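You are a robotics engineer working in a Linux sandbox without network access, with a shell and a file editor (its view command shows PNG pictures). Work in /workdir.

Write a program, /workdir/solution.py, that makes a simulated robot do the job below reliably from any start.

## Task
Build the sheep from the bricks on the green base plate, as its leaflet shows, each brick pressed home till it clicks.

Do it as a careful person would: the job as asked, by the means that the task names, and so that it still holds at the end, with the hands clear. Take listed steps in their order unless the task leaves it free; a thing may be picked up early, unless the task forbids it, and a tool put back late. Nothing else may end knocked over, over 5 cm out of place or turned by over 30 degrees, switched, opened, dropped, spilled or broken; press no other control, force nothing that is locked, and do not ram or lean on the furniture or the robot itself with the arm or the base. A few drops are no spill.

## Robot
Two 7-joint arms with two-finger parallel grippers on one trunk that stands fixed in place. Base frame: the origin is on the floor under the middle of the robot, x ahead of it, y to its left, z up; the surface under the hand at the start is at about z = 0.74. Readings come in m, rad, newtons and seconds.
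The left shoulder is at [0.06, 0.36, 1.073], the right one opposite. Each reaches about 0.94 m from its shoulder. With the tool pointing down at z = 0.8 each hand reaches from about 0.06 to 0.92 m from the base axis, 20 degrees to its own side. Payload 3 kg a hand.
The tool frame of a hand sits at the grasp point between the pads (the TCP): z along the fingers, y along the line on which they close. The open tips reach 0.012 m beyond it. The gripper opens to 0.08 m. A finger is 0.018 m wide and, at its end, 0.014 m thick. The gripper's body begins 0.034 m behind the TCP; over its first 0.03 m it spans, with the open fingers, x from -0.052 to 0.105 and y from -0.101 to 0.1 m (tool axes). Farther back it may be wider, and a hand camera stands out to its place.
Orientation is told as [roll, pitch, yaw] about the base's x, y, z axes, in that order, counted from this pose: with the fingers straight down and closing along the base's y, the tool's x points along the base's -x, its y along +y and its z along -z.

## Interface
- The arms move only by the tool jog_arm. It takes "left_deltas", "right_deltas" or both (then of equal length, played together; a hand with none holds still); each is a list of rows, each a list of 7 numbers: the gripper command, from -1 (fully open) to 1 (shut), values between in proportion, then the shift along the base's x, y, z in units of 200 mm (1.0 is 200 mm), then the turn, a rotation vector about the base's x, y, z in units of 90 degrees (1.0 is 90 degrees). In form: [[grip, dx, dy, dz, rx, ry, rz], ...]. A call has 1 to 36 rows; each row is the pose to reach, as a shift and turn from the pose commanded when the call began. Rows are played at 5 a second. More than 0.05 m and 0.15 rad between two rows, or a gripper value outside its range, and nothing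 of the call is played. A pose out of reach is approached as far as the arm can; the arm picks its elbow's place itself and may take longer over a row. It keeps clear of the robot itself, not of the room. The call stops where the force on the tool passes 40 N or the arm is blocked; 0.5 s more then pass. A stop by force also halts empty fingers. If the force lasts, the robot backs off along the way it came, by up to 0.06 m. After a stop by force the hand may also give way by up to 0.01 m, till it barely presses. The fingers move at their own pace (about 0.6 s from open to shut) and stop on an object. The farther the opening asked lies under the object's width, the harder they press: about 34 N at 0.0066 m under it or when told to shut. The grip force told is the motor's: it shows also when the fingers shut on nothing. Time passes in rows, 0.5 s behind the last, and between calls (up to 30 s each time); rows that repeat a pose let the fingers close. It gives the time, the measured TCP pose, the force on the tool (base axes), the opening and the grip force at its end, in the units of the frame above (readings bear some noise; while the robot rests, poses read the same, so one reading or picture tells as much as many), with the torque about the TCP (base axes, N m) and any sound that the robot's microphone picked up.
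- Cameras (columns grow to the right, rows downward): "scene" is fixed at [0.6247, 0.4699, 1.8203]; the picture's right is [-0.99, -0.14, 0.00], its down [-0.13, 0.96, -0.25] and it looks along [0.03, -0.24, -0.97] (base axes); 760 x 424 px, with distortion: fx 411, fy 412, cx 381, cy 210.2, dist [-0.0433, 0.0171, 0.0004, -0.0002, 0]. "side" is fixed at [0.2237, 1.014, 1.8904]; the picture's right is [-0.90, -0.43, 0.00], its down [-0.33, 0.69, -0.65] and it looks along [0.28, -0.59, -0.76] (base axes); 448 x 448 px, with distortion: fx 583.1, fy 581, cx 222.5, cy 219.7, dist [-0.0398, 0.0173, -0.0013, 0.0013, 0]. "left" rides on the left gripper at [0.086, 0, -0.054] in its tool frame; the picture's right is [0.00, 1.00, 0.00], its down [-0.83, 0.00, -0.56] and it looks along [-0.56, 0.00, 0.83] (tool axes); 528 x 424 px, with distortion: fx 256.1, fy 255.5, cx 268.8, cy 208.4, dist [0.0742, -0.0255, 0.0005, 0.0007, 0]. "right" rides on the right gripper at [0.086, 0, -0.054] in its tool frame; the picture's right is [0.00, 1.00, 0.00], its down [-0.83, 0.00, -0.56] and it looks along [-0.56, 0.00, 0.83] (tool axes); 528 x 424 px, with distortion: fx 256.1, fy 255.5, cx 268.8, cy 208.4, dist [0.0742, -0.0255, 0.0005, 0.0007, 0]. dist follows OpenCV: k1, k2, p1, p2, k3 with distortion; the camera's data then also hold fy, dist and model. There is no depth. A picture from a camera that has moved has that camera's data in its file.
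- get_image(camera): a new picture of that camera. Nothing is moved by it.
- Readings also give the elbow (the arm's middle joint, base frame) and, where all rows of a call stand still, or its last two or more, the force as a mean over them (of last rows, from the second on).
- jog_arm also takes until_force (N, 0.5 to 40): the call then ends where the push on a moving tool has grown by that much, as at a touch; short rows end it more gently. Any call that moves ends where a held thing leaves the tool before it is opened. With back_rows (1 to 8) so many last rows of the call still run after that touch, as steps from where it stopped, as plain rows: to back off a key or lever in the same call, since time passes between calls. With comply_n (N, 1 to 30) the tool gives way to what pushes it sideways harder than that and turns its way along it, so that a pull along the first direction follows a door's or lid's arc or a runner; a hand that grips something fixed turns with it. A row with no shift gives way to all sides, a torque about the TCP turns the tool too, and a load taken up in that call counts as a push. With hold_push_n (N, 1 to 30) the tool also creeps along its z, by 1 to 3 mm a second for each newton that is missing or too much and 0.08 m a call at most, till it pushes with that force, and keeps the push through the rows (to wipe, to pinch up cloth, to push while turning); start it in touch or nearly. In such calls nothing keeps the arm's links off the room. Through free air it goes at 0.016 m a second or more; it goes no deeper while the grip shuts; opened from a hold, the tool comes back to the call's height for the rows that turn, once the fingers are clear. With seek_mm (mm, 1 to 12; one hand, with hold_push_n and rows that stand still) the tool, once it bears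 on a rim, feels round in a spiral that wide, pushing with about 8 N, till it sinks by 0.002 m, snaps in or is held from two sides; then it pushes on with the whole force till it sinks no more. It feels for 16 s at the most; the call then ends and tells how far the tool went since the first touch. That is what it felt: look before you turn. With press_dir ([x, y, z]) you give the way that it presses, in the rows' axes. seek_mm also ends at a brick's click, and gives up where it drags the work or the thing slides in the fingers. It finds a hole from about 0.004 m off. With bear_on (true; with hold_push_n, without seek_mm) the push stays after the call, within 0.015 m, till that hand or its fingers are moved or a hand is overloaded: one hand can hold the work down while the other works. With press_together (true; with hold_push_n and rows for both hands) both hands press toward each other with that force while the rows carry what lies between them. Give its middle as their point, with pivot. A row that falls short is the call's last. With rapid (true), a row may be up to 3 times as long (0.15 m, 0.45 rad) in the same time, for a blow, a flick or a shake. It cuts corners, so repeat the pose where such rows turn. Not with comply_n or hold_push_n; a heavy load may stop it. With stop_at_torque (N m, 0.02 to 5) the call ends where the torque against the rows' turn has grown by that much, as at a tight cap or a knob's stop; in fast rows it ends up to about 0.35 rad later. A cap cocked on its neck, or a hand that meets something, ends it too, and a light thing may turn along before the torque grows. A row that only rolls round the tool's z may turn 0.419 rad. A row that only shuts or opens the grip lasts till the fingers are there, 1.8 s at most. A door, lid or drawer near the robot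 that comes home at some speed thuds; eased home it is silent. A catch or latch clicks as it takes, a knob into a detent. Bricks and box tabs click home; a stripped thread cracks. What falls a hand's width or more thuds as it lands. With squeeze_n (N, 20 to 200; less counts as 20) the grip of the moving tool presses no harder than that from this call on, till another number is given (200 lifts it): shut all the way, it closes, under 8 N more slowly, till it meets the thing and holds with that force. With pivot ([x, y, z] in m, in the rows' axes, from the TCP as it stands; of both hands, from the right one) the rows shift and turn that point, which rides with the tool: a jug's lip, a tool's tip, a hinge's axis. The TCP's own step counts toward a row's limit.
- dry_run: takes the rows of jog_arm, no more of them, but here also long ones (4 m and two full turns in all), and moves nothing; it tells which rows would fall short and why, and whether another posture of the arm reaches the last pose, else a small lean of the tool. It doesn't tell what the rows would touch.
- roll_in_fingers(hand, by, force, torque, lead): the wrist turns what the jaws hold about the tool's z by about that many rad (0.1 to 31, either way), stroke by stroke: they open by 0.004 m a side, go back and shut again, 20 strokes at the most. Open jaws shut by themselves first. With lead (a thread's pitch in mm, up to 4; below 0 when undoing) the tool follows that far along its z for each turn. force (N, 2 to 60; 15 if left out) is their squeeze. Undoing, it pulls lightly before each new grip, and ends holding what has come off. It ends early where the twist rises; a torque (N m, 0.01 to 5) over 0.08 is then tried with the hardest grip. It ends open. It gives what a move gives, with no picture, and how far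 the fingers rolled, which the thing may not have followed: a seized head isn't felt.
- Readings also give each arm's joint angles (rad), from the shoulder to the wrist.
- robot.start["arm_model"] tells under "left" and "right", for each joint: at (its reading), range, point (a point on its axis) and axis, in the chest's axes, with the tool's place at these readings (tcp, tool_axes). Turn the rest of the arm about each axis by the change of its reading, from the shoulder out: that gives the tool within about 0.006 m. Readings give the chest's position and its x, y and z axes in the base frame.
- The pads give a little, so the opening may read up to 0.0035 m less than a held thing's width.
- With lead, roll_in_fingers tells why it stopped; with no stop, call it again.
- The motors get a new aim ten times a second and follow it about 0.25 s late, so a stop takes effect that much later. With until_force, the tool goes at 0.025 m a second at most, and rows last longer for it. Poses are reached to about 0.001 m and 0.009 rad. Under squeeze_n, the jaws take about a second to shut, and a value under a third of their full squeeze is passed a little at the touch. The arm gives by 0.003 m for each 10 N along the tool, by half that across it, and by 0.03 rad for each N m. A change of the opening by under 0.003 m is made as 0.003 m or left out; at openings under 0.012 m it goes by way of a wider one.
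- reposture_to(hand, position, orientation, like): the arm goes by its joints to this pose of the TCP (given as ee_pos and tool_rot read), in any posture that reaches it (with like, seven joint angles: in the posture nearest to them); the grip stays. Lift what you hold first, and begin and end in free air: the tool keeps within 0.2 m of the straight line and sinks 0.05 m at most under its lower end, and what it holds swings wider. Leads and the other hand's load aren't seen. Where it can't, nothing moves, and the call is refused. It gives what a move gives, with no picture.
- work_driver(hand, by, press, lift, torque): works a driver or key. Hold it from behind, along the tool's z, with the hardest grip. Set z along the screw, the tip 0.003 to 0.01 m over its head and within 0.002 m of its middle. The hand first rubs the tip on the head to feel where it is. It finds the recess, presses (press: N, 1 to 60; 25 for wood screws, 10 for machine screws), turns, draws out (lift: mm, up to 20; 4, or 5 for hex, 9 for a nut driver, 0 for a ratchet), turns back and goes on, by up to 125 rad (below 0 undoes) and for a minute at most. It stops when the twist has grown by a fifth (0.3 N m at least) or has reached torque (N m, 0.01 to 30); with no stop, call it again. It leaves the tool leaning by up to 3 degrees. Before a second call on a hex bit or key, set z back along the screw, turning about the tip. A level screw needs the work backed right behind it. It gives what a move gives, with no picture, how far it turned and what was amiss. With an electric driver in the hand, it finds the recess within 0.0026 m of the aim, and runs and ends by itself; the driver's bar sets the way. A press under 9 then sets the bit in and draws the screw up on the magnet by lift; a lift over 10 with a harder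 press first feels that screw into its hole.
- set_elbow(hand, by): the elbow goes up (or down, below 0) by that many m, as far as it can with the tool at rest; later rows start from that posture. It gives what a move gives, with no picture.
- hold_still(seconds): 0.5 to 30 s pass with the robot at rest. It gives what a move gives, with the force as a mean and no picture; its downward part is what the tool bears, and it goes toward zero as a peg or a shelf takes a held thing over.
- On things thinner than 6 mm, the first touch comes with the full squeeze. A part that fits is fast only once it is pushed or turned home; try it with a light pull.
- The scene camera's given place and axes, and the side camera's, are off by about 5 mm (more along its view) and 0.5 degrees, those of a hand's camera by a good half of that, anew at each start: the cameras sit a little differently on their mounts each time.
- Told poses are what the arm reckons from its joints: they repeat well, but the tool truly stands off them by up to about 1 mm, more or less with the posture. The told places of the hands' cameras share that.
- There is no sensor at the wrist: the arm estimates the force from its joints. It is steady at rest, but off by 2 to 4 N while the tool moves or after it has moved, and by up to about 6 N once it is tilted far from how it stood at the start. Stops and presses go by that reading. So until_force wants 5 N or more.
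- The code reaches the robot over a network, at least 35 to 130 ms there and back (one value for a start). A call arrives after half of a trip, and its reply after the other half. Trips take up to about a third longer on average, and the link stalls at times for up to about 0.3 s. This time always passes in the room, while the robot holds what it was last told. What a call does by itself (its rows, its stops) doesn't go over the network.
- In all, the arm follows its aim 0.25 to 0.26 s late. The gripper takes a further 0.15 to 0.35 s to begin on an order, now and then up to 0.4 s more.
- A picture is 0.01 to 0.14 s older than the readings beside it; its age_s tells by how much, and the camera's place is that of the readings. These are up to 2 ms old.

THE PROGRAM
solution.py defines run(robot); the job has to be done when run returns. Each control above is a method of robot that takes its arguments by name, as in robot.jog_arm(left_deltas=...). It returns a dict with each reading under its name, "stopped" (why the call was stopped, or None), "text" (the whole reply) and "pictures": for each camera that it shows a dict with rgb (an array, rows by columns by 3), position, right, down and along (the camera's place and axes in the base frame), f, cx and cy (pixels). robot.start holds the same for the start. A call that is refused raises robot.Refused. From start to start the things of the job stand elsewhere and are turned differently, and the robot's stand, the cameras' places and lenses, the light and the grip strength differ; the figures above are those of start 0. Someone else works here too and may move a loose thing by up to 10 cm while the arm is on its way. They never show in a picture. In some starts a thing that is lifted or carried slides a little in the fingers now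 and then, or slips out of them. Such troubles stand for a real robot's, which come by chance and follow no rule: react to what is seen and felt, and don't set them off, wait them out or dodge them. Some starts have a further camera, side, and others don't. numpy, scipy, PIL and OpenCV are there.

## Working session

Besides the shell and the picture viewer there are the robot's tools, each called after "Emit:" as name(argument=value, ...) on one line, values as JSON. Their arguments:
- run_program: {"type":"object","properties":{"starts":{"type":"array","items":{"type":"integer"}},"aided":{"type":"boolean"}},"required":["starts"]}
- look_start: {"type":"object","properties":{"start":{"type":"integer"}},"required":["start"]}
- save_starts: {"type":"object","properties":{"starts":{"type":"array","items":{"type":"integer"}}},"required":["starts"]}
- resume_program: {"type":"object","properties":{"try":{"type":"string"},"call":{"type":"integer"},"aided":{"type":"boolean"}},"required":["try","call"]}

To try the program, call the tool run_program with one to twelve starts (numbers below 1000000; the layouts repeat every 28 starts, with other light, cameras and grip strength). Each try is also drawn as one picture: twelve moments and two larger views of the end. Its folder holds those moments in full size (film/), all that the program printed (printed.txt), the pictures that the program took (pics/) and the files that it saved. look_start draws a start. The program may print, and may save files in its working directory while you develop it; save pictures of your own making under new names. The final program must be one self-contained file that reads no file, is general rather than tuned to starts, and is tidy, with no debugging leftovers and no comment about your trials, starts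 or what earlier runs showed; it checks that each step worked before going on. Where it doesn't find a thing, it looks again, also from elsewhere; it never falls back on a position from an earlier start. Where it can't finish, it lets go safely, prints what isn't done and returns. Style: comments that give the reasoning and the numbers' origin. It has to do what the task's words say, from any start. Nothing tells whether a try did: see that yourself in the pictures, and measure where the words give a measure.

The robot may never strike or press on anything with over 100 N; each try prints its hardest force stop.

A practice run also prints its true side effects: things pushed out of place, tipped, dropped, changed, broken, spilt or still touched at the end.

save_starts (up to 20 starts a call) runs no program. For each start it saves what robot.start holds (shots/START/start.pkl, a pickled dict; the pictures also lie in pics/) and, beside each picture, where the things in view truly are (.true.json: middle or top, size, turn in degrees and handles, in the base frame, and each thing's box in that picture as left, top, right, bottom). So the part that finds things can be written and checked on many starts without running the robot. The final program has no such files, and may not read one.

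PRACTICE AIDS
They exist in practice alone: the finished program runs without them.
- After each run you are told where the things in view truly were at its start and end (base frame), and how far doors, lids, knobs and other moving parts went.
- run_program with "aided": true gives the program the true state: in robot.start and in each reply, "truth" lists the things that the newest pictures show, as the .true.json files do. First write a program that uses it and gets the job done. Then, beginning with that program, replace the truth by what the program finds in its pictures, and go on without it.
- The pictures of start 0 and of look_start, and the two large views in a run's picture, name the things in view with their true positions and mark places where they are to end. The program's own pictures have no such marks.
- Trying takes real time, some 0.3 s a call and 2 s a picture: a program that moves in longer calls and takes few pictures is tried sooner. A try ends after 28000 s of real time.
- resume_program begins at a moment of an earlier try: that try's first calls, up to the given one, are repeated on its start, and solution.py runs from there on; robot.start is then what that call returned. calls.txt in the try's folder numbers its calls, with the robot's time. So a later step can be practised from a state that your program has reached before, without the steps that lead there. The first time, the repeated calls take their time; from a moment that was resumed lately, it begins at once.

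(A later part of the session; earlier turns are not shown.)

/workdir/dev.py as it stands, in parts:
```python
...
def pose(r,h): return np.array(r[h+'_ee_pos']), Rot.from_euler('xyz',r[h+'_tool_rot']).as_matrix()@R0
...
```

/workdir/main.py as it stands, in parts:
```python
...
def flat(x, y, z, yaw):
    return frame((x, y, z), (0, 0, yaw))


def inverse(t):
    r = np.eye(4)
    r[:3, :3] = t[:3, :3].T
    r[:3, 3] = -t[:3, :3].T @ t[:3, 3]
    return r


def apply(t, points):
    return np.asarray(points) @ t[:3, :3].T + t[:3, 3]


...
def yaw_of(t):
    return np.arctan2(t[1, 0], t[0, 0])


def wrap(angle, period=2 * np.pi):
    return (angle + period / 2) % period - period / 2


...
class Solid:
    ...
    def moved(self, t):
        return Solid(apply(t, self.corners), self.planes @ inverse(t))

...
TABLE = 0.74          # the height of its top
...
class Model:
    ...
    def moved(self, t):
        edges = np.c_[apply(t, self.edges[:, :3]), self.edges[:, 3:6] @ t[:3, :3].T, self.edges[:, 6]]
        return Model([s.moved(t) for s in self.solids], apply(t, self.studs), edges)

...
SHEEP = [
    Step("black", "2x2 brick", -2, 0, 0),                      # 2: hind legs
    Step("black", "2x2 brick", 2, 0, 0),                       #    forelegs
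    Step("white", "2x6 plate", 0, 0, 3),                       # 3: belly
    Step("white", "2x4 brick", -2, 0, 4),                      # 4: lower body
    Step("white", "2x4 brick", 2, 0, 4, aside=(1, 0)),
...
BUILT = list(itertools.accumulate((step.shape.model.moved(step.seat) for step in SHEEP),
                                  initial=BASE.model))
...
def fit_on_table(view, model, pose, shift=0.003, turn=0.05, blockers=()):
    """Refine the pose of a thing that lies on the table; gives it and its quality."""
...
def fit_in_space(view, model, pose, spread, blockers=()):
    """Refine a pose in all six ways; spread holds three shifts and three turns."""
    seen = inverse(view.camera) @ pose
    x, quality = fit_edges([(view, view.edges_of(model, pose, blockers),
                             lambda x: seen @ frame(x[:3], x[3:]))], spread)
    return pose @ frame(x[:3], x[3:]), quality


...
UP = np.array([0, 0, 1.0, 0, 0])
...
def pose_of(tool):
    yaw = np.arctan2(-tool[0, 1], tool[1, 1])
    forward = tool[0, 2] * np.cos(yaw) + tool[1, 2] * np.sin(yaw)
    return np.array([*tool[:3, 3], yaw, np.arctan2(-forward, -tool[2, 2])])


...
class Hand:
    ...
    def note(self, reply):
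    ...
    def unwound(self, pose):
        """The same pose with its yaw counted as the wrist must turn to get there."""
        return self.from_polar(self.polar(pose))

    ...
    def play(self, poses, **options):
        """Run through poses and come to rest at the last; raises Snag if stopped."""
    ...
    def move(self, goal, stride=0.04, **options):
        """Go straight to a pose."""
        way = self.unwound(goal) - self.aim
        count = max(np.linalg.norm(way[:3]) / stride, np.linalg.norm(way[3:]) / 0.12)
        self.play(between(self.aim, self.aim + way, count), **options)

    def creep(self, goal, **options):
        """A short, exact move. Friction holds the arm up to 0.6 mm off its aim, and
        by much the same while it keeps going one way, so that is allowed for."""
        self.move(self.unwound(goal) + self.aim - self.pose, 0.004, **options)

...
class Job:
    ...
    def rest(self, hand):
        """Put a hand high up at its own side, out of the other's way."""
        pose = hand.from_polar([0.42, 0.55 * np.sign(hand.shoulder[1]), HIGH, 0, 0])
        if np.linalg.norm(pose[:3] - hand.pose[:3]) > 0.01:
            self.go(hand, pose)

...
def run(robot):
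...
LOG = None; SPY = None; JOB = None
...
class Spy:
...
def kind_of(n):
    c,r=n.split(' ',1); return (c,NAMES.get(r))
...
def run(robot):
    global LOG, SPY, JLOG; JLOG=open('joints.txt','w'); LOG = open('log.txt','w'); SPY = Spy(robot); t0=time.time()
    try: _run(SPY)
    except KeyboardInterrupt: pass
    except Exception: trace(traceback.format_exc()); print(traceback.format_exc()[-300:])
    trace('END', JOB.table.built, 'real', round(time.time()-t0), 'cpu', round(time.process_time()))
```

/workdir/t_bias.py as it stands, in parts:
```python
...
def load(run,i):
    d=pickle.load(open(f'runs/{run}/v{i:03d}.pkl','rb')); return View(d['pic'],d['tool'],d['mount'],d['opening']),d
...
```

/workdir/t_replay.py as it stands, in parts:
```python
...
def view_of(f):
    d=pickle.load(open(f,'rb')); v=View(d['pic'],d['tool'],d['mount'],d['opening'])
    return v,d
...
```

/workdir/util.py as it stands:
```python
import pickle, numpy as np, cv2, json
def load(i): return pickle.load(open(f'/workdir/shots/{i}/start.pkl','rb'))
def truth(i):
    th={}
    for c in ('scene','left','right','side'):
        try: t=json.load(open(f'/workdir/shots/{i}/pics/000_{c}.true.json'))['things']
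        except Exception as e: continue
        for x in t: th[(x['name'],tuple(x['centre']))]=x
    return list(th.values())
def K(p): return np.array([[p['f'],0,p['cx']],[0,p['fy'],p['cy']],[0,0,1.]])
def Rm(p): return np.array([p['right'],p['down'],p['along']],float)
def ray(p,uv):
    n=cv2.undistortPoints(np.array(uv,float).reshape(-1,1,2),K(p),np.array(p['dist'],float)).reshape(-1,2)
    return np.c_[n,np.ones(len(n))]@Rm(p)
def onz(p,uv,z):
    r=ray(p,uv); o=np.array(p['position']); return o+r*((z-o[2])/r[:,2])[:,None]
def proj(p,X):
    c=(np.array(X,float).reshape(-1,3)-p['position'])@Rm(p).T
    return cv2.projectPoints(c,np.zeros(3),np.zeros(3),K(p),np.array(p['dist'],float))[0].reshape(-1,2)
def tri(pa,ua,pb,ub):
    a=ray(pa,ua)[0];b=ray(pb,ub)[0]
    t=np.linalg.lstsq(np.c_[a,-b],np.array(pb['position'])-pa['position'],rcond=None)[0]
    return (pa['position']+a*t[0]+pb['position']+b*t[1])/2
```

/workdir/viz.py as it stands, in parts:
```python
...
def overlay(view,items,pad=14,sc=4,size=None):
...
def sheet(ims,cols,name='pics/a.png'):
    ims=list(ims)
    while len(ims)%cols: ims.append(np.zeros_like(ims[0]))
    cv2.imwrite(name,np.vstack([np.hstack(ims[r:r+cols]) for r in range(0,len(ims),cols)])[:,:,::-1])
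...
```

View /workdir/pics/a.png

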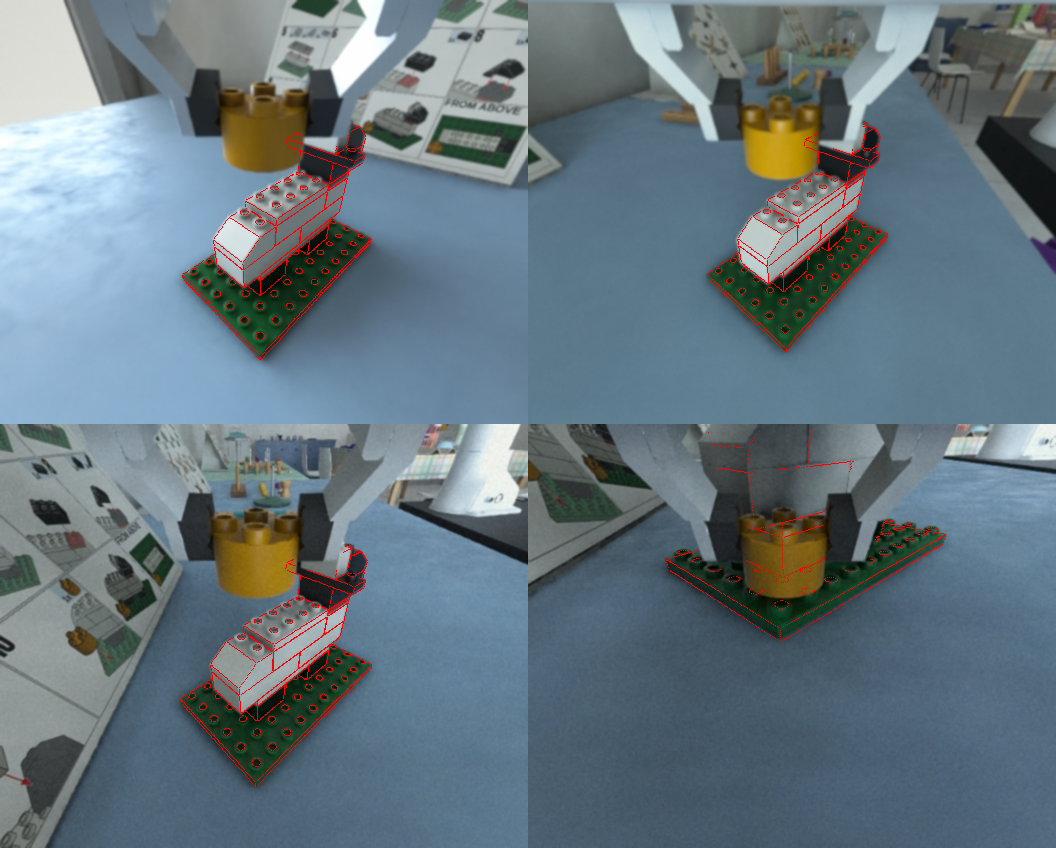

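```bash
cd /workdir && awk '$1>=442 && $1<=450' runs/016_start3/joints.txt | cut -c1-200; cat kin.py; grep -A6 '===== 14' runs/016_start5/log.txt | head -12 | cut -c1-150; awk '$1>=466 && $1<=471' runs/016_start5/joints.txt | cut -c1-200
```

```text
443 jog l [0.4347, 0.5487, 1.0504] [0.002, 0.0, -0.347] [-0.037, -0.396, -0.41, 2.508, -0.185, 1.005, -0.665] [0.0061, 0.391, 1.3941]
444 set l [0.4348, 0.5486, 1.0504] [0.004, 0.0, -0.349] [-0.037, -0.396, -0.41, 2.508, -0.185, 1.007, -0.667] [0.007, 0.3909, 1.3939]
445 jog l [0.4183, 0.5789, 1.0503] [0.002, 0.0, -0.23] [-0.089, -0.401, -0.438, 2.508, -0.197, 1.009, -0.621] [0.0029, 0.39, 1.393]
446 set l [0.4184, 0.5788, 1.0502] [0.002, 0.0, -0.232] [-0.089, -0.401, -0.438, 2.508, -0.199, 1.009, -0.621] [0.0029, 0.39, 1.393]
447 jog r [0.4801, -0.3622, 1.0499] [0.002, 0.0, -2.149] [-0.213, -0.37, 0.199, 2.51, 0.084, 0.995, 2.075] [0.0262, -0.336, 1.3969]
448 jog r [0.4534, -0.2137, 1.0502] [0.0, 0.0, -2.691] [-1.365, -1.724, 1.056, 2.372, 1.295, 2.037, 2.072] [0.0651, -0.0338, 1.0649]
449 jog r [0.4533, -0.2136, 1.0506] [-0.002, -0.002, -2.691] [-1.365, -1.723, 1.056, 2.372, 1.293, 2.037, 2.072] [0.065, -0.0339, 1.066]
450 jog r [0.4532, -0.2132, 1.0502] [0.0, 0.002, -0.812] [-1.127, -1.272, 1.143, 2.409, 1.058, 1.62, 0.34] [0.0031, -0.064, 1.199]
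import numpy as np
from scipy.spatial.transform import Rotation as Rot
R0=np.diag([-1.,1,-1])
def rod(a,t):
    K=np.array([[0,-a[2],a[1]],[a[2],0,-a[0]],[-a[1],a[0],0]]); return np.eye(3)+np.sin(t)*K+(1-np.cos(t))*K@K
class Arm:
    def __init__(s,start,h):
        m=start['arm_model'][h]; c=np.array(start['chest position'])
        s.q0=np.array(m['at']); s.lim=np.array(m['range']); s.pt=np.array(m['point'])+c; s.ax=np.array(m['axis']); s.ax/=np.linalg.norm(s.ax,axis=1)[:,None]
        s.p=np.array(m['tcp'])+c; s.R=np.array(m['tool_axes']).T
    def fk(s,q):
        R=np.eye(3);t=np.zeros(3);A=[];P=[]
        for i in range(7):
            a=R@s.ax[i];p=R@s.pt[i]+t;A.append(a);P.append(p)
            Q=rod(a,q[i]-s.q0[i]); R=Q@R; t=Q@(t-p)+p
        p=R@s.p+t;A=np.array(A);P=np.array(P)
        return p,R@s.R,np.vstack([np.cross(A,p-P).T,A.T]),P
    def ik(s,p,R,q=None,n=100):
        q=s.q0.copy() if q is None else np.array(q,float)
        for _ in range(n):
            a,B,J,_=s.fk(q); e=np.r_[p-a,Rot.from_matrix(R@B.T).as_rotvec()]
            if np.abs(e).max()<1e-4: break
            d=J.T@np.linalg.solve(J@J.T+1e-3*np.eye(6),e); d*=min(1,0.3/np.abs(d).max())
            q=np.clip(q+d,s.lim[:,0],s.lim[:,1])
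        return q,np.linalg.norm(e[:3]),np.linalg.norm(e[3:])
[470 v97] ===== 14 yellow round brick
[470 v97] pick yellow round brick left [ 0.389  0.296  0.761  1.123 -0.314] opening 0.039
[470 v97] SNAG there is no way to get there
[476 v98] table 1 far 0 doubt 0 plate [0.508 0.372] 
[478 v99] table 1 far 0 doubt 0 plate [0.508 0.372] 
[478 v99] ===== 14 yellow round brick
[478 v99] pick yellow round brick left [ 0.389  0.296  0.761  1.123 -0.314] opening 0.039
[478 v99] SNAG there is no way to get there
[481 v100] table 1 far 0 doubt 0 plate [0.507 0.371] 
[483 v101] table 1 far 0 doubt 0 plate [0.507 0.371] 
[483 v101] ===== 14 yellow round brick
[483 v101] pick yellow round brick left [ 0.389  0.296  0.761  1.123 -0.314] opening 0.039
466 jog l [0.4993, 0.3359, 0.8613] [0.005, 0.0, -1.822] [-0.244, 0.099, 0.288, 2.604, -0.066, 0.438, -1.721] [0.1729, 0.3642, 1.3801]
467 jog l [0.4982, 0.3357, 0.8613] [0.002, 0.0, -1.824] [-0.244, 0.098, 0.288, 2.604, -0.063, 0.443, -1.724] [0.172, 0.3642, 1.3799]
468 jog l [0.4982, 0.3357, 0.8613] [0.002, 0.0, -1.824] [-0.244, 0.098, 0.288, 2.604, -0.063, 0.443, -1.724] [0.172, 0.3642, 1.3799]
469 jog l [0.4979, 0.3356, 0.9018] [0.002, 0.0, -1.824] [-0.243, -0.019, 0.3, 2.601, 0.012, 0.557, -1.777] [0.1359, 0.3541, 1.39]
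471 jog l [0.4978, 0.3356, 0.9016] [0.002, 0.0, -1.824] [-0.243, -0.019, 0.3, 2.601, 0.012, 0.557, -1.777] [0.137, 0.354, 1.39]
```

```bash
cd /workdir && cat t_plan.py; python - <<'EOF'
import pickle,numpy as np
np.set_printoptions(suppress=True,precision=3)
s=pickle.load(open('shots/3/start.pkl','rb'))
for side in('left','right'):
    m=s['arm_model'][side]
    print(side,{k:(np.array(v).round(3).tolist()) for k,v in m.items() if k in('range','at')})
EOF
```

```text
# offline test of the planner with true layouts
from main import *
import util,sys,time
class R: pass
def setup(i):
    r=R(); r.start=util.load(i); job=Job(r); t=job.table
    for x in util.truth(i):
        k=kind_of(x['name']); p=flat(*x['centre'][:2],TABLE,np.radians(x['yaw']))
        if k[0]=='green': t.plate=slid(p,0,0,t.heading+wrap(yaw_of(p)-t.heading,np.pi)-yaw_of(p))
        else: t.bricks.append(Brick(k,p,0.2))
    t.heights[MAP_SPOTS[...,0]<0.27]+=0.04
    return job
if __name__=='__main__':
  for i in range(28):
    job=setup(i); t=job.table; out=[]; t0=time.time()
    def move(b,step,why):
        g=job.fetching_grasp(b,step)
        if not g: out.append(f'NOFETCH {step.name} {b.place[:2]}'); return False
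        h=g.hand; t.bricks.remove(b); h.load,h.held=step,g.held; h.pose=h.aim=g.pose; h.tool=tool_frame(g.pose); h.opening=h.asked_opening=g.width
        p=resting_place(h,job.builder,t)
        if p is None: out.append('NOPLACE'); h.load=None; return False
        route(h,t,pose_bringing(h.held,p)); h.load=None
        t.bricks.append(Brick(step.kind,p)); out.append(f'{why}{h.side[0]}{np.degrees(g.pose[4]):.0f}/{np.degrees(wrap(yaw_of(tool_frame(g.pose)@g.held)-yaw_of(b.pose))):.0f}({step.name[-9:]}{"X" if abs(g.held[1,0])>0.9 else ""})'); return True
    for b in list(t.bricks):
        last=next((l for l in SHEEP[:0:-1] if l.kind==b.kind),None)
        if np.linalg.norm(b.place-t.plate[:3,3])<0.25 and not first_possible(direct_grasps(job.builder,t,b,last),t.obstacles(SHEEP.index(last),[])): move(b,last,'room:')
    for n,step in enumerate(SHEEP):
        t.built=n; bs=[b for b in t.bricks if b.kind==step.kind]
        if not bs: continue
        g=next((g for b in bs if (g:=job.direct_grasp(b,step))),None)
        if not g:
            if not any(move(b,step,'') for b in bs): t.bricks.remove(bs[0]); continue
            g=job.direct_grasp(t.bricks[-1],step)
        if not g: out.append(f'NODIRECT {n}'); continue
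        t.bricks.remove(g.brick)
        if n==14: out.append(f'Y{np.degrees(g.pose[4]):.0f}')
    print(i,*out,f'{time.time()-t0:.1f}s')
left {'at': [-0.125, -0.555, 0.055, 2.779, 0.036, 0.918, -0.101], 'range': [[-2.862, 2.862], [-1.728, 1.728], [-2.862, 2.862], [0.105, 3.037], [-2.862, 2.862], [-0.576, 3.124], [-3.648, 2.077]]}
right {'at': [0.701, 0.154, 0.078, 1.945, -0.014, 1.044, 0.786], 'range': [[-2.862, 2.862], [-1.728, 1.728], [-2.862, 2.862], [0.105, 3.037], [-2.862, 2.862], [-0.576, 3.124], [-3.648, 2.077]]}
```

```bash
cd /workdir && sed -n '/===== 13/,/===== 14/p' runs/016_start6/log.txt | grep -v ' table ' | tail -14 | cut -c1-175; sed -n '/===== 11/,/===== 12/p' runs/016_start8/log.txt | grep -v ' table ' | tail -12 | cut -c1-175; cat runs/016_start*/log.txt | grep confirm | awk '{print $4,$6,$8, $10,$11,$12,$13,$14,$15}' | awk '$2-$3<0.1 || $1<0.42'
```

```text
[517 v112] gripped 0.65 -0.09 0.24 -0.20 | 2 5 4
[521 v113] held 0.59 1.20 -0.20 -0.63 | -0 7 -0 wide 0.58 1.38 -0.23 -1.14 | -2 -28 -1
[521 v113] sight 0.5 0.51 z -0.21 rel 0.77 -1.73 30.58 | -4 -6 -3 TRUE [ 1. -1. 30.] tilt 0
[525 v114] held 0.5 1.16 -0.23 -0.69 | 0 -0 -0 wide 0.58 1.51 -0.24 -1.46 | 0 -51 -0
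[525 v114] sight 0.51 0.53 z -0.25 rel 0.42 2.71 9.89 | 46 -5 6 TRUE [1. 4. 8.] tilt 0
[527 v114] over 0,0 off [-0.8 -0.6 -1.  -2.8 -3.5] to home [-0.65  0.01  5.07 -0.86 -2.27] F [ 1.2  1.2 -1. ] o 0.031 ['click']
[528 v114] touch off [-0.1 -0.1  0.2  3.3  4.2] to home [0.75 0.41 3.17 6.11 7.73] F [-1.2  0.8  2.3] o 0.031 []
[529 v114] press off [ 1.  -0.4  2.1  1.6 -2.8] to home [0.45 0.11 2.07 4.37 0.73] F [2.  1.  5.8] o 0.031 []
[530 v114] press off [ 1.7 -0.5  5.1  3.5 -5.8] to home [ 0.35  0.01  2.07  6.36 -2.27] F [ 2.1  1.9 11.8] o 0.031 []
[531 v114] press off [ 2.3 -0.7  7.5  3.5 -7.8] to home [ 0.45  0.01  1.97  6.31 -4.27] F [-0.5  2.  18.9] o 0.031 []
[532 v114] eased off [-0.5 -0.3 -0.2 -2.   0. ] to home [-0.05 -0.29  2.07  4.36 -4.27] F [-0.1  1.7  3.4] o 0.031 []
[534 v115] caught 0.29 0.4
[538 v116] confirm 0.51 down 0.63 up 0.71 TRUE [0. 1. 1.] tilt 3
[538 v116] ===== 14 yellow round brick
[545 v114] held 0.44 0.17 0.08 -0.10 | 0 -8 -0 wide 0.37 -2.57 -0.20 2.44 | 1 85 -2
[545 v114] sight 0.48 0.55 z -0.17 rel 0.03 0.12 9.16 | 12 -1 2 TRUE [0. 2. 7.] tilt 5
[547 v114] over 0,0 off [ 1.3 -0.4  0.2  2.8  6.9] to home [ 0.73 -0.16  5.76  3.57  7.97] F [-0.3 -2.5  5.3] o 0.0632 ['click']
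[548 v114] touch off [ 1.9 -0.5  1.8 -2.6  3.9] to home [ 0.63 -0.06  3.56 -5.4  -3.03] F [ 1.1 -2.2  6.7] o 0.0632 []
[549 v114] press off [ 2.3 -0.6  4.1 -2.6  3.9] to home [ 0.43 -0.06  2.86 -5.4  -3.03] F [ 0.1 -1.7 11.6] o 0.0632 []
[550 v114] press off [ 3.  -0.7  7.  -2.6  5.9] to home [ 0.33 -0.06  2.76 -5.41 -1.03] F [ 0.1 -1.8 17.7] o 0.0632 []
[551 v114] press off [ 3.7 -0.9  9.6 -2.6  8.9] to home [ 0.33 -0.06  2.76 -5.33  1.97] F [ 1.5 -1.8 20.9] o 0.0632 []
[552 v114] press off [ 3.8 -1.1 10.8 -4.7 10.9] to home [ 0.33 -0.06  2.56 -7.42  3.97] F [ 0.3 -3.3 24.3] o 0.0632 []
[553 v114] eased off [ 0.9  0.1 -0.1  0.1 -2. ] to home [ 1.23  0.04  2.76 -7.33  1.97] F [-1.3 -2.1  5.8] o 0.0632 []
[555 v115] caught 0.3 0.32
[559 v116] confirm 0.39 down 0.44 up 0.35 TRUE [0. 1. 1.] tilt 4
[559 v116] ===== 12 black slope
0.59 0.62 0.6 [0. 0. 0.] tilt 0 
0.59 0.68 0.63 [ 1. -0. 0.] tilt 0
0.55 0.52 0.57 [0. 0. 0.] tilt 0 
0.56 0.6 0.59 [0. 1. 0.] tilt 0 
0.51 0.53 0.69 [-0. -0. 0.] tilt 0 
0.51 0.63 0.71 [0. 1. 1.] tilt 3 
0.52 0.61 0.66 [1. 0. 0.] tilt 0 
0.49 0.6 0.65 [-1. -0. 0.] tilt 0 
0.39 0.44 0.35 [0. 1. 1.] tilt 4 
```

```bash
cd /workdir && sed -n '/===== 11/,/===== 12/p' runs/016_start8/log.txt | grep -v ' table ' | head -11 | cut -c1-175; cat runs/016_start*/log.txt | grep -E 'sight.*tilt [2-9]' | cut -c1-130; cat > t_h.py <<'EOF'
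from t_replay import *
from viz import overlay
ims=[]
for f in sys.argv[1:]:
    v,d=view_of(f'runs/{f}.pkl'); s=SHEEP[d['load']].shape
    ims.append(overlay(v,[(s.model,d['tool']@d['held'])],pad=30,size=380))
sheet(ims,min(3,len(ims)))
EOF
python t_h.py 016_start8/v113 016_start8/v114 016_start6/v113 016_start6/v114 016_start6/v093 016_start6/v099
```

```text
[528 v110] ===== 11 black 1x4 plate
[528 v110] pick black 1x4 plate left [ 0.626  0.46   0.753 -1.668  0.   ] opening 0.071
[531 v111] hover 0.64 True
[536 v111] shut off [ 1.  -0.5 -0.4  2.4  0. ] to home None F [1.  0.3 3.3] o 0.0632 ['click']
[537 v112] gripped 0.62 -0.99 -0.32 0.10 | -2 0 10
[541 v113] held 0.45 -0.59 0.09 0.47 | -1 9 0 wide 0.55 2.87 -0.01 -2.09 | 0 -78 -0
[541 v113] sight 0.5 0.58 z -0.27 rel -0.68 -2.64 19.73 | 83 1 1 TRUE [-1. -2. 18.] tilt 0
[545 v114] held 0.44 0.17 0.08 -0.10 | 0 -8 -0 wide 0.37 -2.57 -0.20 2.44 | 1 85 -2
[545 v114] sight 0.48 0.55 z -0.17 rel 0.03 0.12 9.16 | 12 -1 2 TRUE [0. 2. 7.] tilt 5
[547 v114] over 0,0 off [ 1.3 -0.4  0.2  2.8  6.9] to home [ 0.73 -0.16  5.76  3.57  7.97] F [-0.3 -2.5  5.3] o 0.0632 ['click']
[548 v114] touch off [ 1.9 -0.5  1.8 -2.6  3.9] to home [ 0.63 -0.06  3.56 -5.4  -3.03] F [ 1.1 -2.2  6.7] o 0.0632 []
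[444 v95] sight 0.68 0.71 z -0.06 rel -1.02 -4.23 6.36 | -21 22 13 TRUE [-1. -4.  6.] tilt 2
[492 v104] sight 0.51 0.58 z 0.63 rel 0.55 -0.02 10.11 | 1 72 9 TRUE [ 1.  1. 10.] tilt 5
[545 v114] sight 0.48 0.55 z -0.17 rel 0.03 0.12 9.16 | 12 -1 2 TRUE [0. 2. 7.] tilt 5
```

View /workdir/pics/a.png

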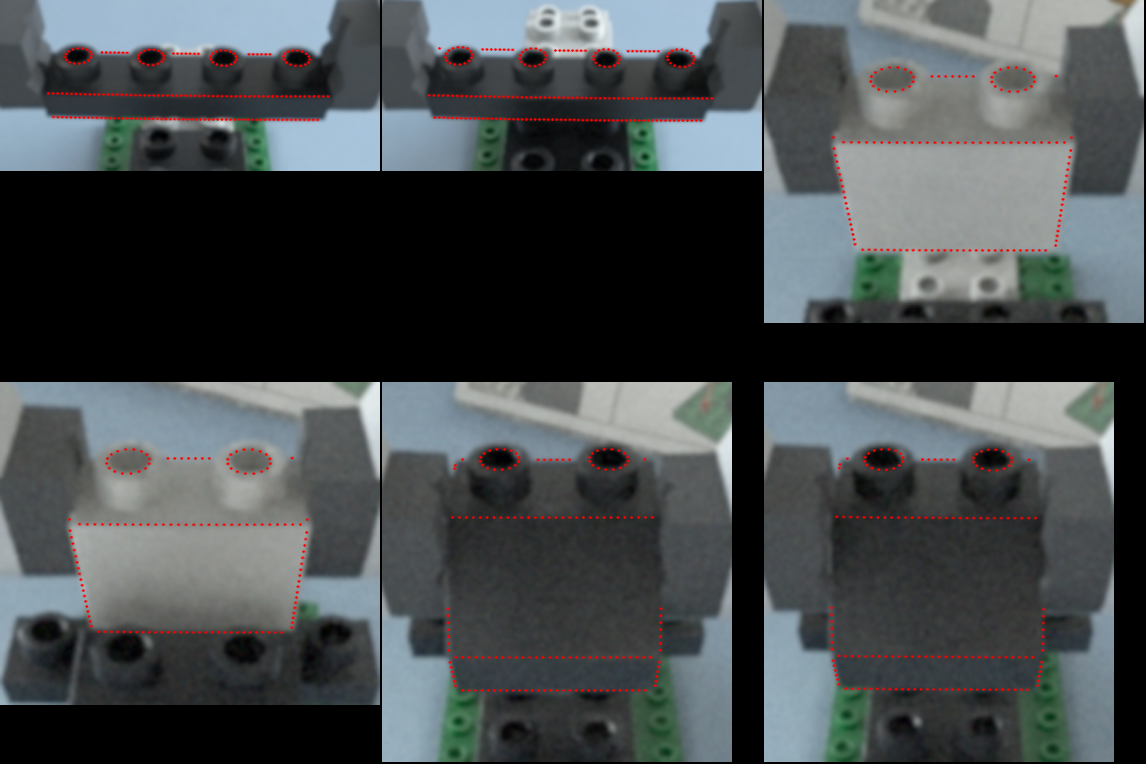

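```bash
cd /workdir && grep -B2 -E 'sight.*tilt [2-9]' runs/016_start*/log.txt | cut -c6-180 | head -8; cat runs/01[56]_start*/log.txt | grep ' held ' | awk '{ if ($13>$4+0.05) print }' | cut -c1-130; python - <<'EOF'
import pickle
d=pickle.load(open('runs/016_start8/v114.pkl','rb'))
print([x for x in d['truth'] if 'one-by-four' in x['name'] or 'base' in x['name']])
EOF
```

```text
016_start10/log.txt-[439 v94] sight 0.57 0.59 z 0.1 rel -0.61 -0.84 132.49 | 7 -1 -5 TRUE [  0.  -1. 133.] tilt 0
016_start10/log.txt-[444 v95] held 0.15 0.28 -0.23 -0.11 | 0 10 -12 wide 0.62 1.91 0.16 1.85 | 2 34 -6
016_start10/log.txt:[444 v95] sight 0.68 0.71 z -0.06 rel -1.02 -4.23 6.36 | -21 22 13 TRUE [-1. -4.  6.] tilt 2

016_start8/log.txt-[489 v103] caught 0.54 0.23
016_start8/log.txt-[492 v104] held 0.34 -1.43 0.15 -0.14 | 0 10 0 wide 0.6 -0.11 -0.01 -1.26 | 3 73 -3
016_start8/log.txt:[492 v104] sight 0.51 0.58 z 0.63 rel 0.55 -0.02 10.11 | 1 72 9 TRUE [ 1.  1. 10.] tilt 5

[444 v95] held 0.15 0.28 -0.23 -0.11 | 0 10 -12 wide 0.62 1.91 0.16 1.85 | 2 34 -6
[215 v48] held 0.26 0.42 -0.42 0.46 | 1 -2 -1 wide 0.6 0.88 -0.37 2.19 | 3 -8 -2
[219 v49] held 0.26 0.38 -0.40 0.50 | 0 -1 -0 wide 0.61 0.78 -0.36 2.22 | 3 -9 -2
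[266 v57] reply stopped in row 3 (left hand): the held thing left the tool; the commanded pose is now the measured one None
[266 v57] SNAG the left arm stopped: stopped in row 3 (left hand): the held thing left the tool; the commanded pose is now the mea
[332 v72] held 0.59 0.65 0.07 -0.88 | 4 12 -5 wide 0.65 1.04 0.09 -1.21 | 10 17 -8
[347 v74] held 0.58 0.66 0.07 -1.01 | 4 16 -6 wide 0.64 1.05 0.10 -1.32 | 8 22 -11
[436 v89] reply stopped in row 9 (left hand): the held thing left the tool; the commanded pose is now the measured one thud
[436 v89] SNAG the left arm stopped: stopped in row 9 (left hand): the held thing left the tool; the commanded pose is now the mea
[616 v130] held 0.21 1.28 -0.03 -0.22 | 0 -1 -8 wide 0.59 1.45 0.17 2.55 | 1 -23 1
[625 v134] held 0.14 -0.47 -0.05 -0.28 | 1 -2 -27 wide 0.56 2.32 0.17 2.31 | -1 -30 -16
[218 v51] held 0.55 1.14 0.17 -0.73 | -4 7 5 wide 0.65 1.27 0.06 -0.84 | -6 7 15
[525 v114] held 0.5 1.16 -0.23 -0.69 | 0 -0 -0 wide 0.58 1.51 -0.24 -1.46 | 0 -51 -0
[340 v77] held 0.58 0.72 0.02 -0.84 | 1 11 -1 wide 0.66 1.25 -0.10 -1.24 | 3 41 -3
[392 v86] held 0.13 1.06 0.18 -0.73 | 0 11 -0 wide 0.65 1.39 0.02 7.47 | -2 2 5
[396 v87] held 0.14 0.93 0.08 -0.69 | -0 9 0 wide 0.71 1.30 0.03 7.46 | -0 -1 4
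[492 v104] held 0.34 -1.43 0.15 -0.14 | 0 10 0 wide 0.6 -0.11 -0.01 -1.26 | 3 73 -3
[541 v113] held 0.45 -0.59 0.09 0.47 | -1 9 0 wide 0.55 2.87 -0.01 -2.09 | 0 -78 -0
[651 v137] held 0.29 -0.09 -0.00 0.16 | 0 -8 8 wide 0.47 3.61 0.24 -2.05 | -1 1 19
[{'name': 'green base plate', 'centre': [0.639, 0.348, 0.745], 'size': [0.16, 0.096, 0.011], 'yaw': -9.0, 'tilt': 0, 'foot_top_z': [0.74, 0.751]}, {'name': 'black one-by-four building plate', 'centre': [0.677, 0.342, 0.848], 'size': [0.064, 0.016, 0.011], 'yaw': 82.0, 'tilt': 5, 'foot_top_z': [0.842, 0.854]}]
```

```bash
cd /workdir && cat > t_bias.py <<'EOF'
from t_replay import *
import re
out=[]
for f in sorted(glob.glob('runs/016_start*/log.txt')):
    L=open(f).read().splitlines(); run=f[:-8]
    for i,l in enumerate(L):
        m=re.match(r'\[\d+ v(\d+)\] sight',l)
        if not m: continue
        v,d=view_of(f'{run}/v{int(m[1]):03d}.pkl'); step=SHEEP[d['load']]; sh=step.shape
        model=sh.model.moved(d['held'])
        p1,q1=fit_in_space(v,model,v.tool,[0.0015,0.0004,0.0006,0.004,0.012,0.06 if sh.form=='round' else 0.004])
        p2,q2=fit_in_space(v,model,v.tool,[0.0002,0.0004,0.0006,0.002,0.002,0.06 if sh.form=='round' else 0.004])
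        p3,q3=fit_in_space(v,model,v.tool,[0.0015,0.0004,0.0001,0.002,0.002,0.06 if sh.form=='round' else 0.004])
        bl=[sh.hull.moved(v.tool@d['held'])]
        P0,Q0=fit_on_table(v,BUILT[d['built']],d['plate'],0.006,0.05,bl)
        P1,Q1=fit_in_space(v,BUILT[d['built']],P0,[0.002,0.002,0.0005,0.003,0.003,0.02],bl)
        T=d['truth']; p=[x for x in T if 'base plate' in x['name']][0]
        P=flat(*p['centre'][:2],TABLE,yaw_of(P0)+wrap(np.radians(p['yaw'])-yaw_of(P0),np.pi))
        b=min([x for x in T if kind_of(x['name'])==step.kind],key=lambda x:np.linalg.norm(x['centre']-v.tool[:3,3]))
        R=flat(0,0,0,pose_of(v.tool)[3]+np.pi)[:3,:3]
        true=np.array(b['centre'])-(P@step.seat)[:3,3]-(0,0,(sh.height+0.004)/2)
        mid=np.array([0,0,(sh.height+0.004)/2])
        E={}
        for a,h in(('pick',v.tool),('narrow',p1),('zonly',p2),('xonly',p3)):
            for c,pl in(('flat',P0),('space',P1)):
                E[a,c]=((apply(h@d['held'],mid)-mid-(pl@step.seat)[:3,3])-true)@R*1000
        out.append(dict(run=run[5:],v=int(m[1]),n=d['load'],h=true[2],E=E,q1=q1,Q0=Q0,tilt=b['tilt'],dz=(inverse(v.tool)@p1)[:3,3]*1000))
pickle.dump(out,open('bias.pkl','wb'))
EOF
python t_bias.py; python - <<'EOF'
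import pickle,numpy as np
np.set_printoptions(suppress=True,precision=2,linewidth=200)
O=[o for o in pickle.load(open('/workdir/bias.pkl','rb')) if o['q1']>0.36 and o['tilt']<2 and o['n']<14]
print(len(O))
for k in O[0]['E']:
    for tag,S in(('near',[o for o in O if o['h']<0.012]),('far',[o for o in O if o['h']>=0.012])):
        e=np.array([o['E'][k] for o in S]); print(k,tag,len(S),'mean',e.mean(0),'sd',e.std(0), end=' | ')
    print()
for k in [('pick','flat'),('pick','space'),('narrow','space'),('xonly','space'),('xonly','flat')]:
    print(k,'by run',np.array([np.mean([o['E'][k][0] for o in O if o['run']==r]) for r in sorted({o['run'] for o in O})]))
    print('    by step',np.array([np.mean([o['E'][k][0] for o in O if o['n']==n]) for n in range(14)]))
EOF
```

```text
230
('pick', 'flat') near 125 mean [-0.54 -0.06 -0.13] sd [0.5  0.44 0.39] | ('pick', 'flat') far 105 mean [-0.58 -0.08 -0.13] sd [0.51 0.46 0.35] | 
('pick', 'space') near 125 mean [-0.59 -0.04 -0.36] sd [0.52 0.41 0.42] | ('pick', 'space') far 105 mean [-0.59 -0.07 -0.32] sd [0.51 0.45 0.34] | 
('narrow', 'flat') near 125 mean [ 0.01 -0.05  0.32] sd [0.67 0.44 0.43] | ('narrow', 'flat') far 105 mean [-0.04 -0.06  0.25] sd [0.66 0.44 0.43] | 
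('narrow', 'space') near 125 mean [-0.03 -0.03  0.09] sd [0.67 0.41 0.43] | ('narrow', 'space') far 105 mean [-0.05 -0.06  0.05] sd [0.65 0.42 0.41] | 
('zonly', 'flat') near 125 mean [-0.38 -0.05  0.1 ] sd [0.53 0.43 0.37] | ('zonly', 'flat') far 105 mean [-0.38 -0.07  0.06] sd [0.55 0.44 0.38] | 
('zonly', 'space') near 125 mean [-0.42 -0.03 -0.13] sd [0.54 0.4  0.38] | ('zonly', 'space') far 105 mean [-0.38 -0.06 -0.13] sd [0.54 0.42 0.36] | 
('xonly', 'flat') near 125 mean [-0.53 -0.05 -0.05] sd [0.57 0.44 0.38] | ('xonly', 'flat') far 105 mean [-0.45 -0.07 -0.04] sd [0.53 0.45 0.35] | 
('xonly', 'space') near 125 mean [-0.58 -0.03 -0.28] sd [0.59 0.41 0.41] | ('xonly', 'space') far 105 mean [-0.46 -0.07 -0.23] sd [0.52 0.42 0.34] | 
('pick', 'flat') by run [-0.67 -0.7  -0.61 -0.57 -0.38 -0.59 -0.66 -0.31]
    by step [-0.61 -0.77 -0.38 -0.46 -0.47 -0.31 -0.46 -0.43 -0.45 -0.47 -0.75 -1.11 -0.78 -0.54]
('pick', 'space') by run [-0.69 -0.71 -0.75 -0.53 -0.36 -0.64 -0.74 -0.3 ]
    by step [-0.78 -0.85 -0.43 -0.52 -0.6  -0.4  -0.45 -0.56 -0.34 -0.52 -0.8  -0.96 -0.58 -0.39]
('narrow', 'space') by run [ 0.02 -0.32 -0.06  0.02  0.01  0.06 -0.05  0.01]
    by step [-0.32 -0.63  0.37  0.32  0.22  0.21  0.22  0.22  0.5  -0.46 -0.39 -0.85 -0.28  0.33]
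('xonly', 'space') by run [-0.56 -0.57 -0.9  -0.58 -0.24 -0.44 -0.69 -0.2 ]
    by step [-0.97 -0.86 -0.27 -0.18 -0.47 -0.43 -0.21 -0.49 -0.27 -0.51 -0.68 -0.94 -0.47 -0.27]
('xonly', 'flat') by run [-0.53 -0.56 -0.77 -0.62 -0.26 -0.39 -0.61 -0.21]
    by step [-0.8  -0.78 -0.22 -0.12 -0.34 -0.33 -0.23 -0.36 -0.37 -0.46 -0.63 -1.09 -0.67 -0.43]
```

```bash
cd /workdir && cat >> t_press.py <<'EOF'
import pickle
print('radial/tangential')
for key in('over','touch'):
    E=[]
    for r in first:
        if r['name'].startswith('14'): continue
        t=pickle.load(open(f"runs/{r['f']}/table.pkl",'rb'))['plate'][:2,3]-(0.06,0.36); t/=np.linalg.norm(t)
        E.append([r[key][:2]@t,r[key][:2]@[-t[1],t[0]],r[key][3],r[key][4]])
    print(key,np.mean(E,0).round(2),np.std(E,0).round(2))
EOF
python t_press.py 016 | tail -2; awk '$1>=238 && $1<=246' runs/016_start3/joints.txt | cut -c1-130; sed -n 239,246p runs/016_start3/calls.txt | cut -c1-200
```

```text
over [ 0.06 -0.    0.38  0.21] [0.39 0.39 3.46 3.06]
touch [ 0.23 -0.04  0.07  0.2 ] [0.37 0.34 3.45 2.7 ]
239 jog l [0.5601, 0.1972, 0.7788] [-0.002, -0.003, -1.487] [-0.003, 0.513, 0.278, 2.269, -0.346, 0.398, -0.929] [0.2838, 0.338, 1
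240 jog l [0.5601, 0.1973, 0.7761] [-0.002, -0.003, -1.487] [-0.002, 0.518, 0.272, 2.267, -0.349, 0.393, -0.927] [0.286, 0.338, 1.
241 jog l [0.5606, 0.1962, 0.7745] [0.001, 0.009, -1.487] [0.017, 0.524, 0.258, 2.26, -0.363, 0.396, -0.908] [0.287, 0.335, 1.307]
243 jog l [0.5607, 0.1963, 0.7706] [-0.002, -0.004, -1.487] [0.005, 0.534, 0.265, 2.26, -0.356, 0.384, -0.92] [0.2889, 0.3367, 1.3
244 jog l [0.5608, 0.1967, 0.7695] [0.002, 0.009, -1.487] [0.023, 0.536, 0.251, 2.257, -0.37, 0.387, -0.904] [0.2899, 0.3341, 1.30
245 jog l [0.5608, 0.1965, 0.7671] [0.0, -0.004, -1.489] [0.01, 0.545, 0.26, 2.257, -0.36, 0.379, -0.918] [0.2909, 0.3359, 1.3019]
246 jog l [0.5607, 0.1964, 0.7669] [0.003, -0.003, -1.489] [0.012, 0.545, 0.258, 2.258, -0.363, 0.372, -0.915] [0.2909, 0.3359, 1.
239 298.1 s jog_arm
240 299.1 s jog_arm
241 300.1 s jog_arm
242 300.3 s get_image
243 301.8 s jog_arm
244 302.8 s jog_arm
245 303.8 s jog_arm
246 304.9 s jog_arm
```

```bash
cd /workdir
cat > exp2.py <<'EOF'

def run(robot):
    global LOG, SPY, JLOG; JLOG=open('joints.txt','w'); LOG = open('log.txt','w'); SPY = Spy(robot)
    job=Job(SPY); h=job.builder; rng=np.random.default_rng(1); res={}
    P=np.array([1,1,1,0,0.])
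    def comp(goal,mask,g=1.0,**o): h.move(h.unwound(goal)+g*mask*(h.aim-h.pose),0.004,**o)
    job.rest(job.hands[1])
    for k in range(14):
        home=np.array([rng.uniform(.45,.68),rng.uniform(.15,.45),0.84+rng.uniform(0,0.05),rng.choice([-1.57,1.3,-2.2,-0.9,0.5]),0])
        for S in ('S0','S1','S2','S3','S4','S5'):
            side=np.array([*(0.002*rng.choice([0,1])*np.array([np.cos(home[3]),np.sin(home[3])])),0,0,0])
            err=np.array([*rng.normal(0,0.0005,2),0,rng.normal(0,0.005),0])
            h.move(home+0.02*UP+err*2+np.array([0.01,0.01,0,0.05,0])*rng.normal(size=5))
            if abs(h.upper_arm_roll)>0.4: h.note(SPY.set_elbow(hand='left',by=0.2))
            h.move(home+side+err+0.012*UP,0.005); n=SPY.ncall
            if S=='S0':
                for z,s in((9,side+err),(6.8,0),(5.2,0),(3.5,0)): h.creep(home+s+z/1000*UP)
            else:
                comp(home+side+err+0.009*UP,P)
            if S=='S1':
                for z in(6.8,5.2,3.5): comp(home+z/1000*UP,P)
            if S in('S2','S4'):
                comp(home+0.0068*UP,P)
                for _ in range(6):
                    e=(home+0.0056*UP-h.pose)*P
                    if _ and np.linalg.norm(e[:2])<0.0002: break
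                    h.move(h.aim+e*(1 if S=='S2' else 0.6))
                h.move(h.aim+(home[2]+0.0035-h.pose[2])*UP)
            if S=='S3':
                aim=home.copy()
                for it in range(3):
                    h.play([aim+side+0.009*UP,aim+side+0.009*UP,aim+0.0075*UP,aim+0.0056*UP] if it<2 else [aim+side+0.009*UP,aim+side+0.009*UP,aim+0.0075*UP,aim+0.0056*UP,aim+0.0035*UP])
                    if it<2: aim=aim+(home+0.0056*UP-h.pose)*P
            if S=='S5':
                for z in(8,7,6.2,5.5,4.8,4.1,3.5):
                    e=(home+z/1000*UP-h.pose)*P; e[:2]*=0.6; h.move(h.aim+e)
            e=(h.pose-h.unwound(home+0.0035*UP))*1000
            res.setdefault(S,[]).append([np.hypot(*e[:2]),abs(e[2]),abs(e[3]),abs(e[4]),SPY.ncall-n])
    for S,r in res.items(): print(S,np.median(r,0).round(2),np.percentile(r,90,0).round(2))
EOF
cat main.py exp2.py > solution.py
```

```text
(no output)
```

Emit:
run_program(starts=[0,5])

```text
start 0: the program ran to its end; ended at 826 s after 683 calls; force stops 0; side effects: none; picture: runs/017_start0/film.png
truly, at the start (base frame, m): green base plate middle [0.678, 0.313, 0.745], turned 41.0 degrees; black two-by-two brick middle [0.625, 0.576, 0.752], turned 101.0 degrees; black two-by-two brick middle [0.467, -0.011, 0.752], turned 179.0 degrees; white two-by-six building plate middle [0.744, -0.069, 0.745], turned -66.0 degrees; white two-by-four brick middle [0.832, 0.516, 0.752], turned 71.0 degrees; white two-by-four brick middle [0.605, 0.495, 0.752], turned 12.0 degrees; white two-by-four brick middle [0.513, 0.304, 0.752], turned 99.0 degrees; white two-by-two sloped brick middle [0.503, 0.465, 0.752], turned 66.0 degrees; white two-by-two brick middle [0.443, 0.182,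 0.752], turned 150.0 degrees; white two-by-four building plate middle [0.447, 0.384, 0.745], turned 86.0 degrees; red two-by-two building plate middle [0.562, 0.003, 0.745], turned -78.0 degrees; black two-by-three brick middle [0.525, 0.201, 0.752], turned -9.0 degrees; black one-by-four building plate middle [0.716, 0.491, 0.745], turned 132.0 degrees; black two-by-two sloped brick middle [0.511, 0.119, 0.752], turned 79.0 degrees; white one-by-two brick middle [0.402, 0.419, 0.752], turned -93.0 degrees; yellow round brick middle [0.547, -0.132, 0.752], turned -100.0 degrees
truly, at the end (base frame, m): green base plate middle [0.678, 0.313, 0.745], turned 41.0 degrees; black two-by-two brick middle [0.625, 0.576, 0.752], turned 101.0 degrees; black two-by-two brick middle [0.467, -0.011, 0.752], turned 179.0 degrees; white two-by-six building plate middle [0.744, -0.069, 0.745], turned -66.0 degrees; white two-by-four brick middle [0.832, 0.516, 0.752], turned 71.0 degrees; white two-by-four brick middle [0.605, 0.495, 0.752], turned 12.0 degrees; white two-by-four brick middle [0.513, 0.304, 0.752], turned 99.0 degrees; white two-by-two sloped brick middle [0.503, 0.465, 0.752], turned 66.0 degrees; white two-by-two brick middle [0.443, 0.182, 0.752], turned 150.0 degrees; white two-by-four building plate middle [0.447, 0.384, 0.745], turned 86.0 degrees; red two-by-two building plate middle [0.562, 0.003, 0.745], turned -78.0 degrees; black two-by-three brick middle [0.525, 0.201, 0.752], turned -9.0 degrees; black one-by-four building plate middle [0.716, 0.491, 0.745], turned 132.0 degrees; black two-by-two sloped brick middle [0.511, 0.119, 0.752], turned 79.0 degrees; white one-by-two brick middle [0.402, 0.419, 0.752], turned -93.0 degrees; yellow round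 brick middle [0.547, -0.132, 0.752], turned -100.0 degrees
S0 [0.38 0.24 5.   2.   4.  ] [0.86 0.55 6.01 3.7  4.  ]
S1 [0.45 0.37 3.   2.   4.  ] [0.88 0.67 5.   3.4  4.  ]
S2 [0.42 0.18 1.51 2.   9.  ] [0.85 0.63 4.01 2.7  9.  ]
S3 [0.26 0.29 1.5  2.   4.  ] [0.79 0.47 4.   3.   4.  ]
S4 [0.41 0.34 2.   2.   9.  ] [0.79 0.55 3.01 3.4  9.  ]
S5 [0.33 0.21 3.   1.   8.  ] [ 0.76  0.41 10.4   2.    8.  ]

start 5: the program ran to its end; ended at 800 s after 687 calls; force stops 0; side effects: none; picture: runs/017_start5/film.png
truly, at the start (base frame, m): green base plate middle [0.519, 0.372, 0.745], turned -103.0 degrees; black two-by-two brick middle [0.617, 0.604, 0.752], turned -53.0 degrees; black two-by-two brick middle [0.741, 0.274, 0.752], turned 101.0 degrees; white two-by-six building plate middle [0.663, 0.253, 0.745], turned -91.0 degrees; white two-by-four brick middle [0.692, 0.354, 0.752], turned -36.0 degrees; white two-by-four brick middle [0.381, 0.723, 0.752], turned -55.0 degrees; white two-by-four brick middle [0.494, 0.035, 0.752], turned 136.0 degrees; white two-by-two sloped brick middle [0.774, 0.54, 0.752], turned -63.0 degrees; white two-by-two brick middle [0.655, -0.052, 0.752], turned -49.0 degrees; white two-by-four building plate middle [0.705, 0.604, 0.745], turned -71.0 degrees; red two-by-two building plate middle [0.737, 0.421, 0.745], turned 170.0 degrees; black two-by-three brick middle [0.588, -0.012, 0.752], turned -66.0 degrees; black one-by-four building plate middle [0.504, 0.613, 0.745], turned -44.0 degrees; black two-by-two sloped brick middle [0.45, 0.111, 0.752], turned 154.0 degrees; white one-by-two brick middle [0.831, 0.692, 0.752], turned -43.0 degrees; yellow round brick middle [0.388, 0.296, 0.752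], turned 109.0 degrees
truly, at the end (base frame, m): green base plate middle [0.519, 0.372, 0.745], turned -103.0 degrees; black two-by-two brick middle [0.617, 0.604, 0.752], turned -53.0 degrees; black two-by-two brick middle [0.741, 0.274, 0.752], turned 101.0 degrees; white two-by-six building plate middle [0.663, 0.253, 0.745], turned -91.0 degrees; white two-by-four brick middle [0.692, 0.354, 0.752], turned -36.0 degrees; white two-by-four brick middle [0.381, 0.723, 0.752], turned -55.0 degrees; white two-by-four brick middle [0.494, 0.035, 0.752], turned 136.0 degrees; white two-by-two sloped brick middle [0.774, 0.54, 0.752], turned -63.0 degrees; white two-by-two brick middle [0.655, -0.052, 0.752], turned -49.0 degrees; white two-by-four building plate middle [0.705, 0.604, 0.745], turned -71.0 degrees; red two-by-two building plate middle [0.737, 0.421, 0.745], turned 170.0 degrees; black two-by-three brick middle [0.588, -0.012, 0.752], turned -66.0 degrees; black one-by-four building plate middle [0.504, 0.613, 0.745], turned -44.0 degrees; black two-by-two sloped brick middle [0.45, 0.111, 0.752], turned 154.0 degrees; white one-by-two brick middle [0.831, 0.692, 0.752], turned -43.0 degrees; yellow round brick middle [0.388, 0.296, 0.752], turned 109.0 degrees
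S0 [0.49 0.39 4.   2.   4.  ] [0.93 0.56 6.7  7.   4.  ]
S1 [0.59 0.47 3.   2.   4.  ] [0.96 0.63 5.   4.4  4.  ]
S2 [0.53 0.21 2.5  2.   9.  ] [1.   0.52 4.   2.   9.  ]
S3 [0.29 0.29 2.   2.   4.  ] [0.81 0.6  4.   2.7  4.  ]
S4 [0.31 0.35 3.   2.   9.  ] [0.6  0.86 6.   3.7  9.  ]
S5 [0.26 0.32 3.5  2.   8.  ] [0.5  0.57 7.7  2.   8.  ]
```

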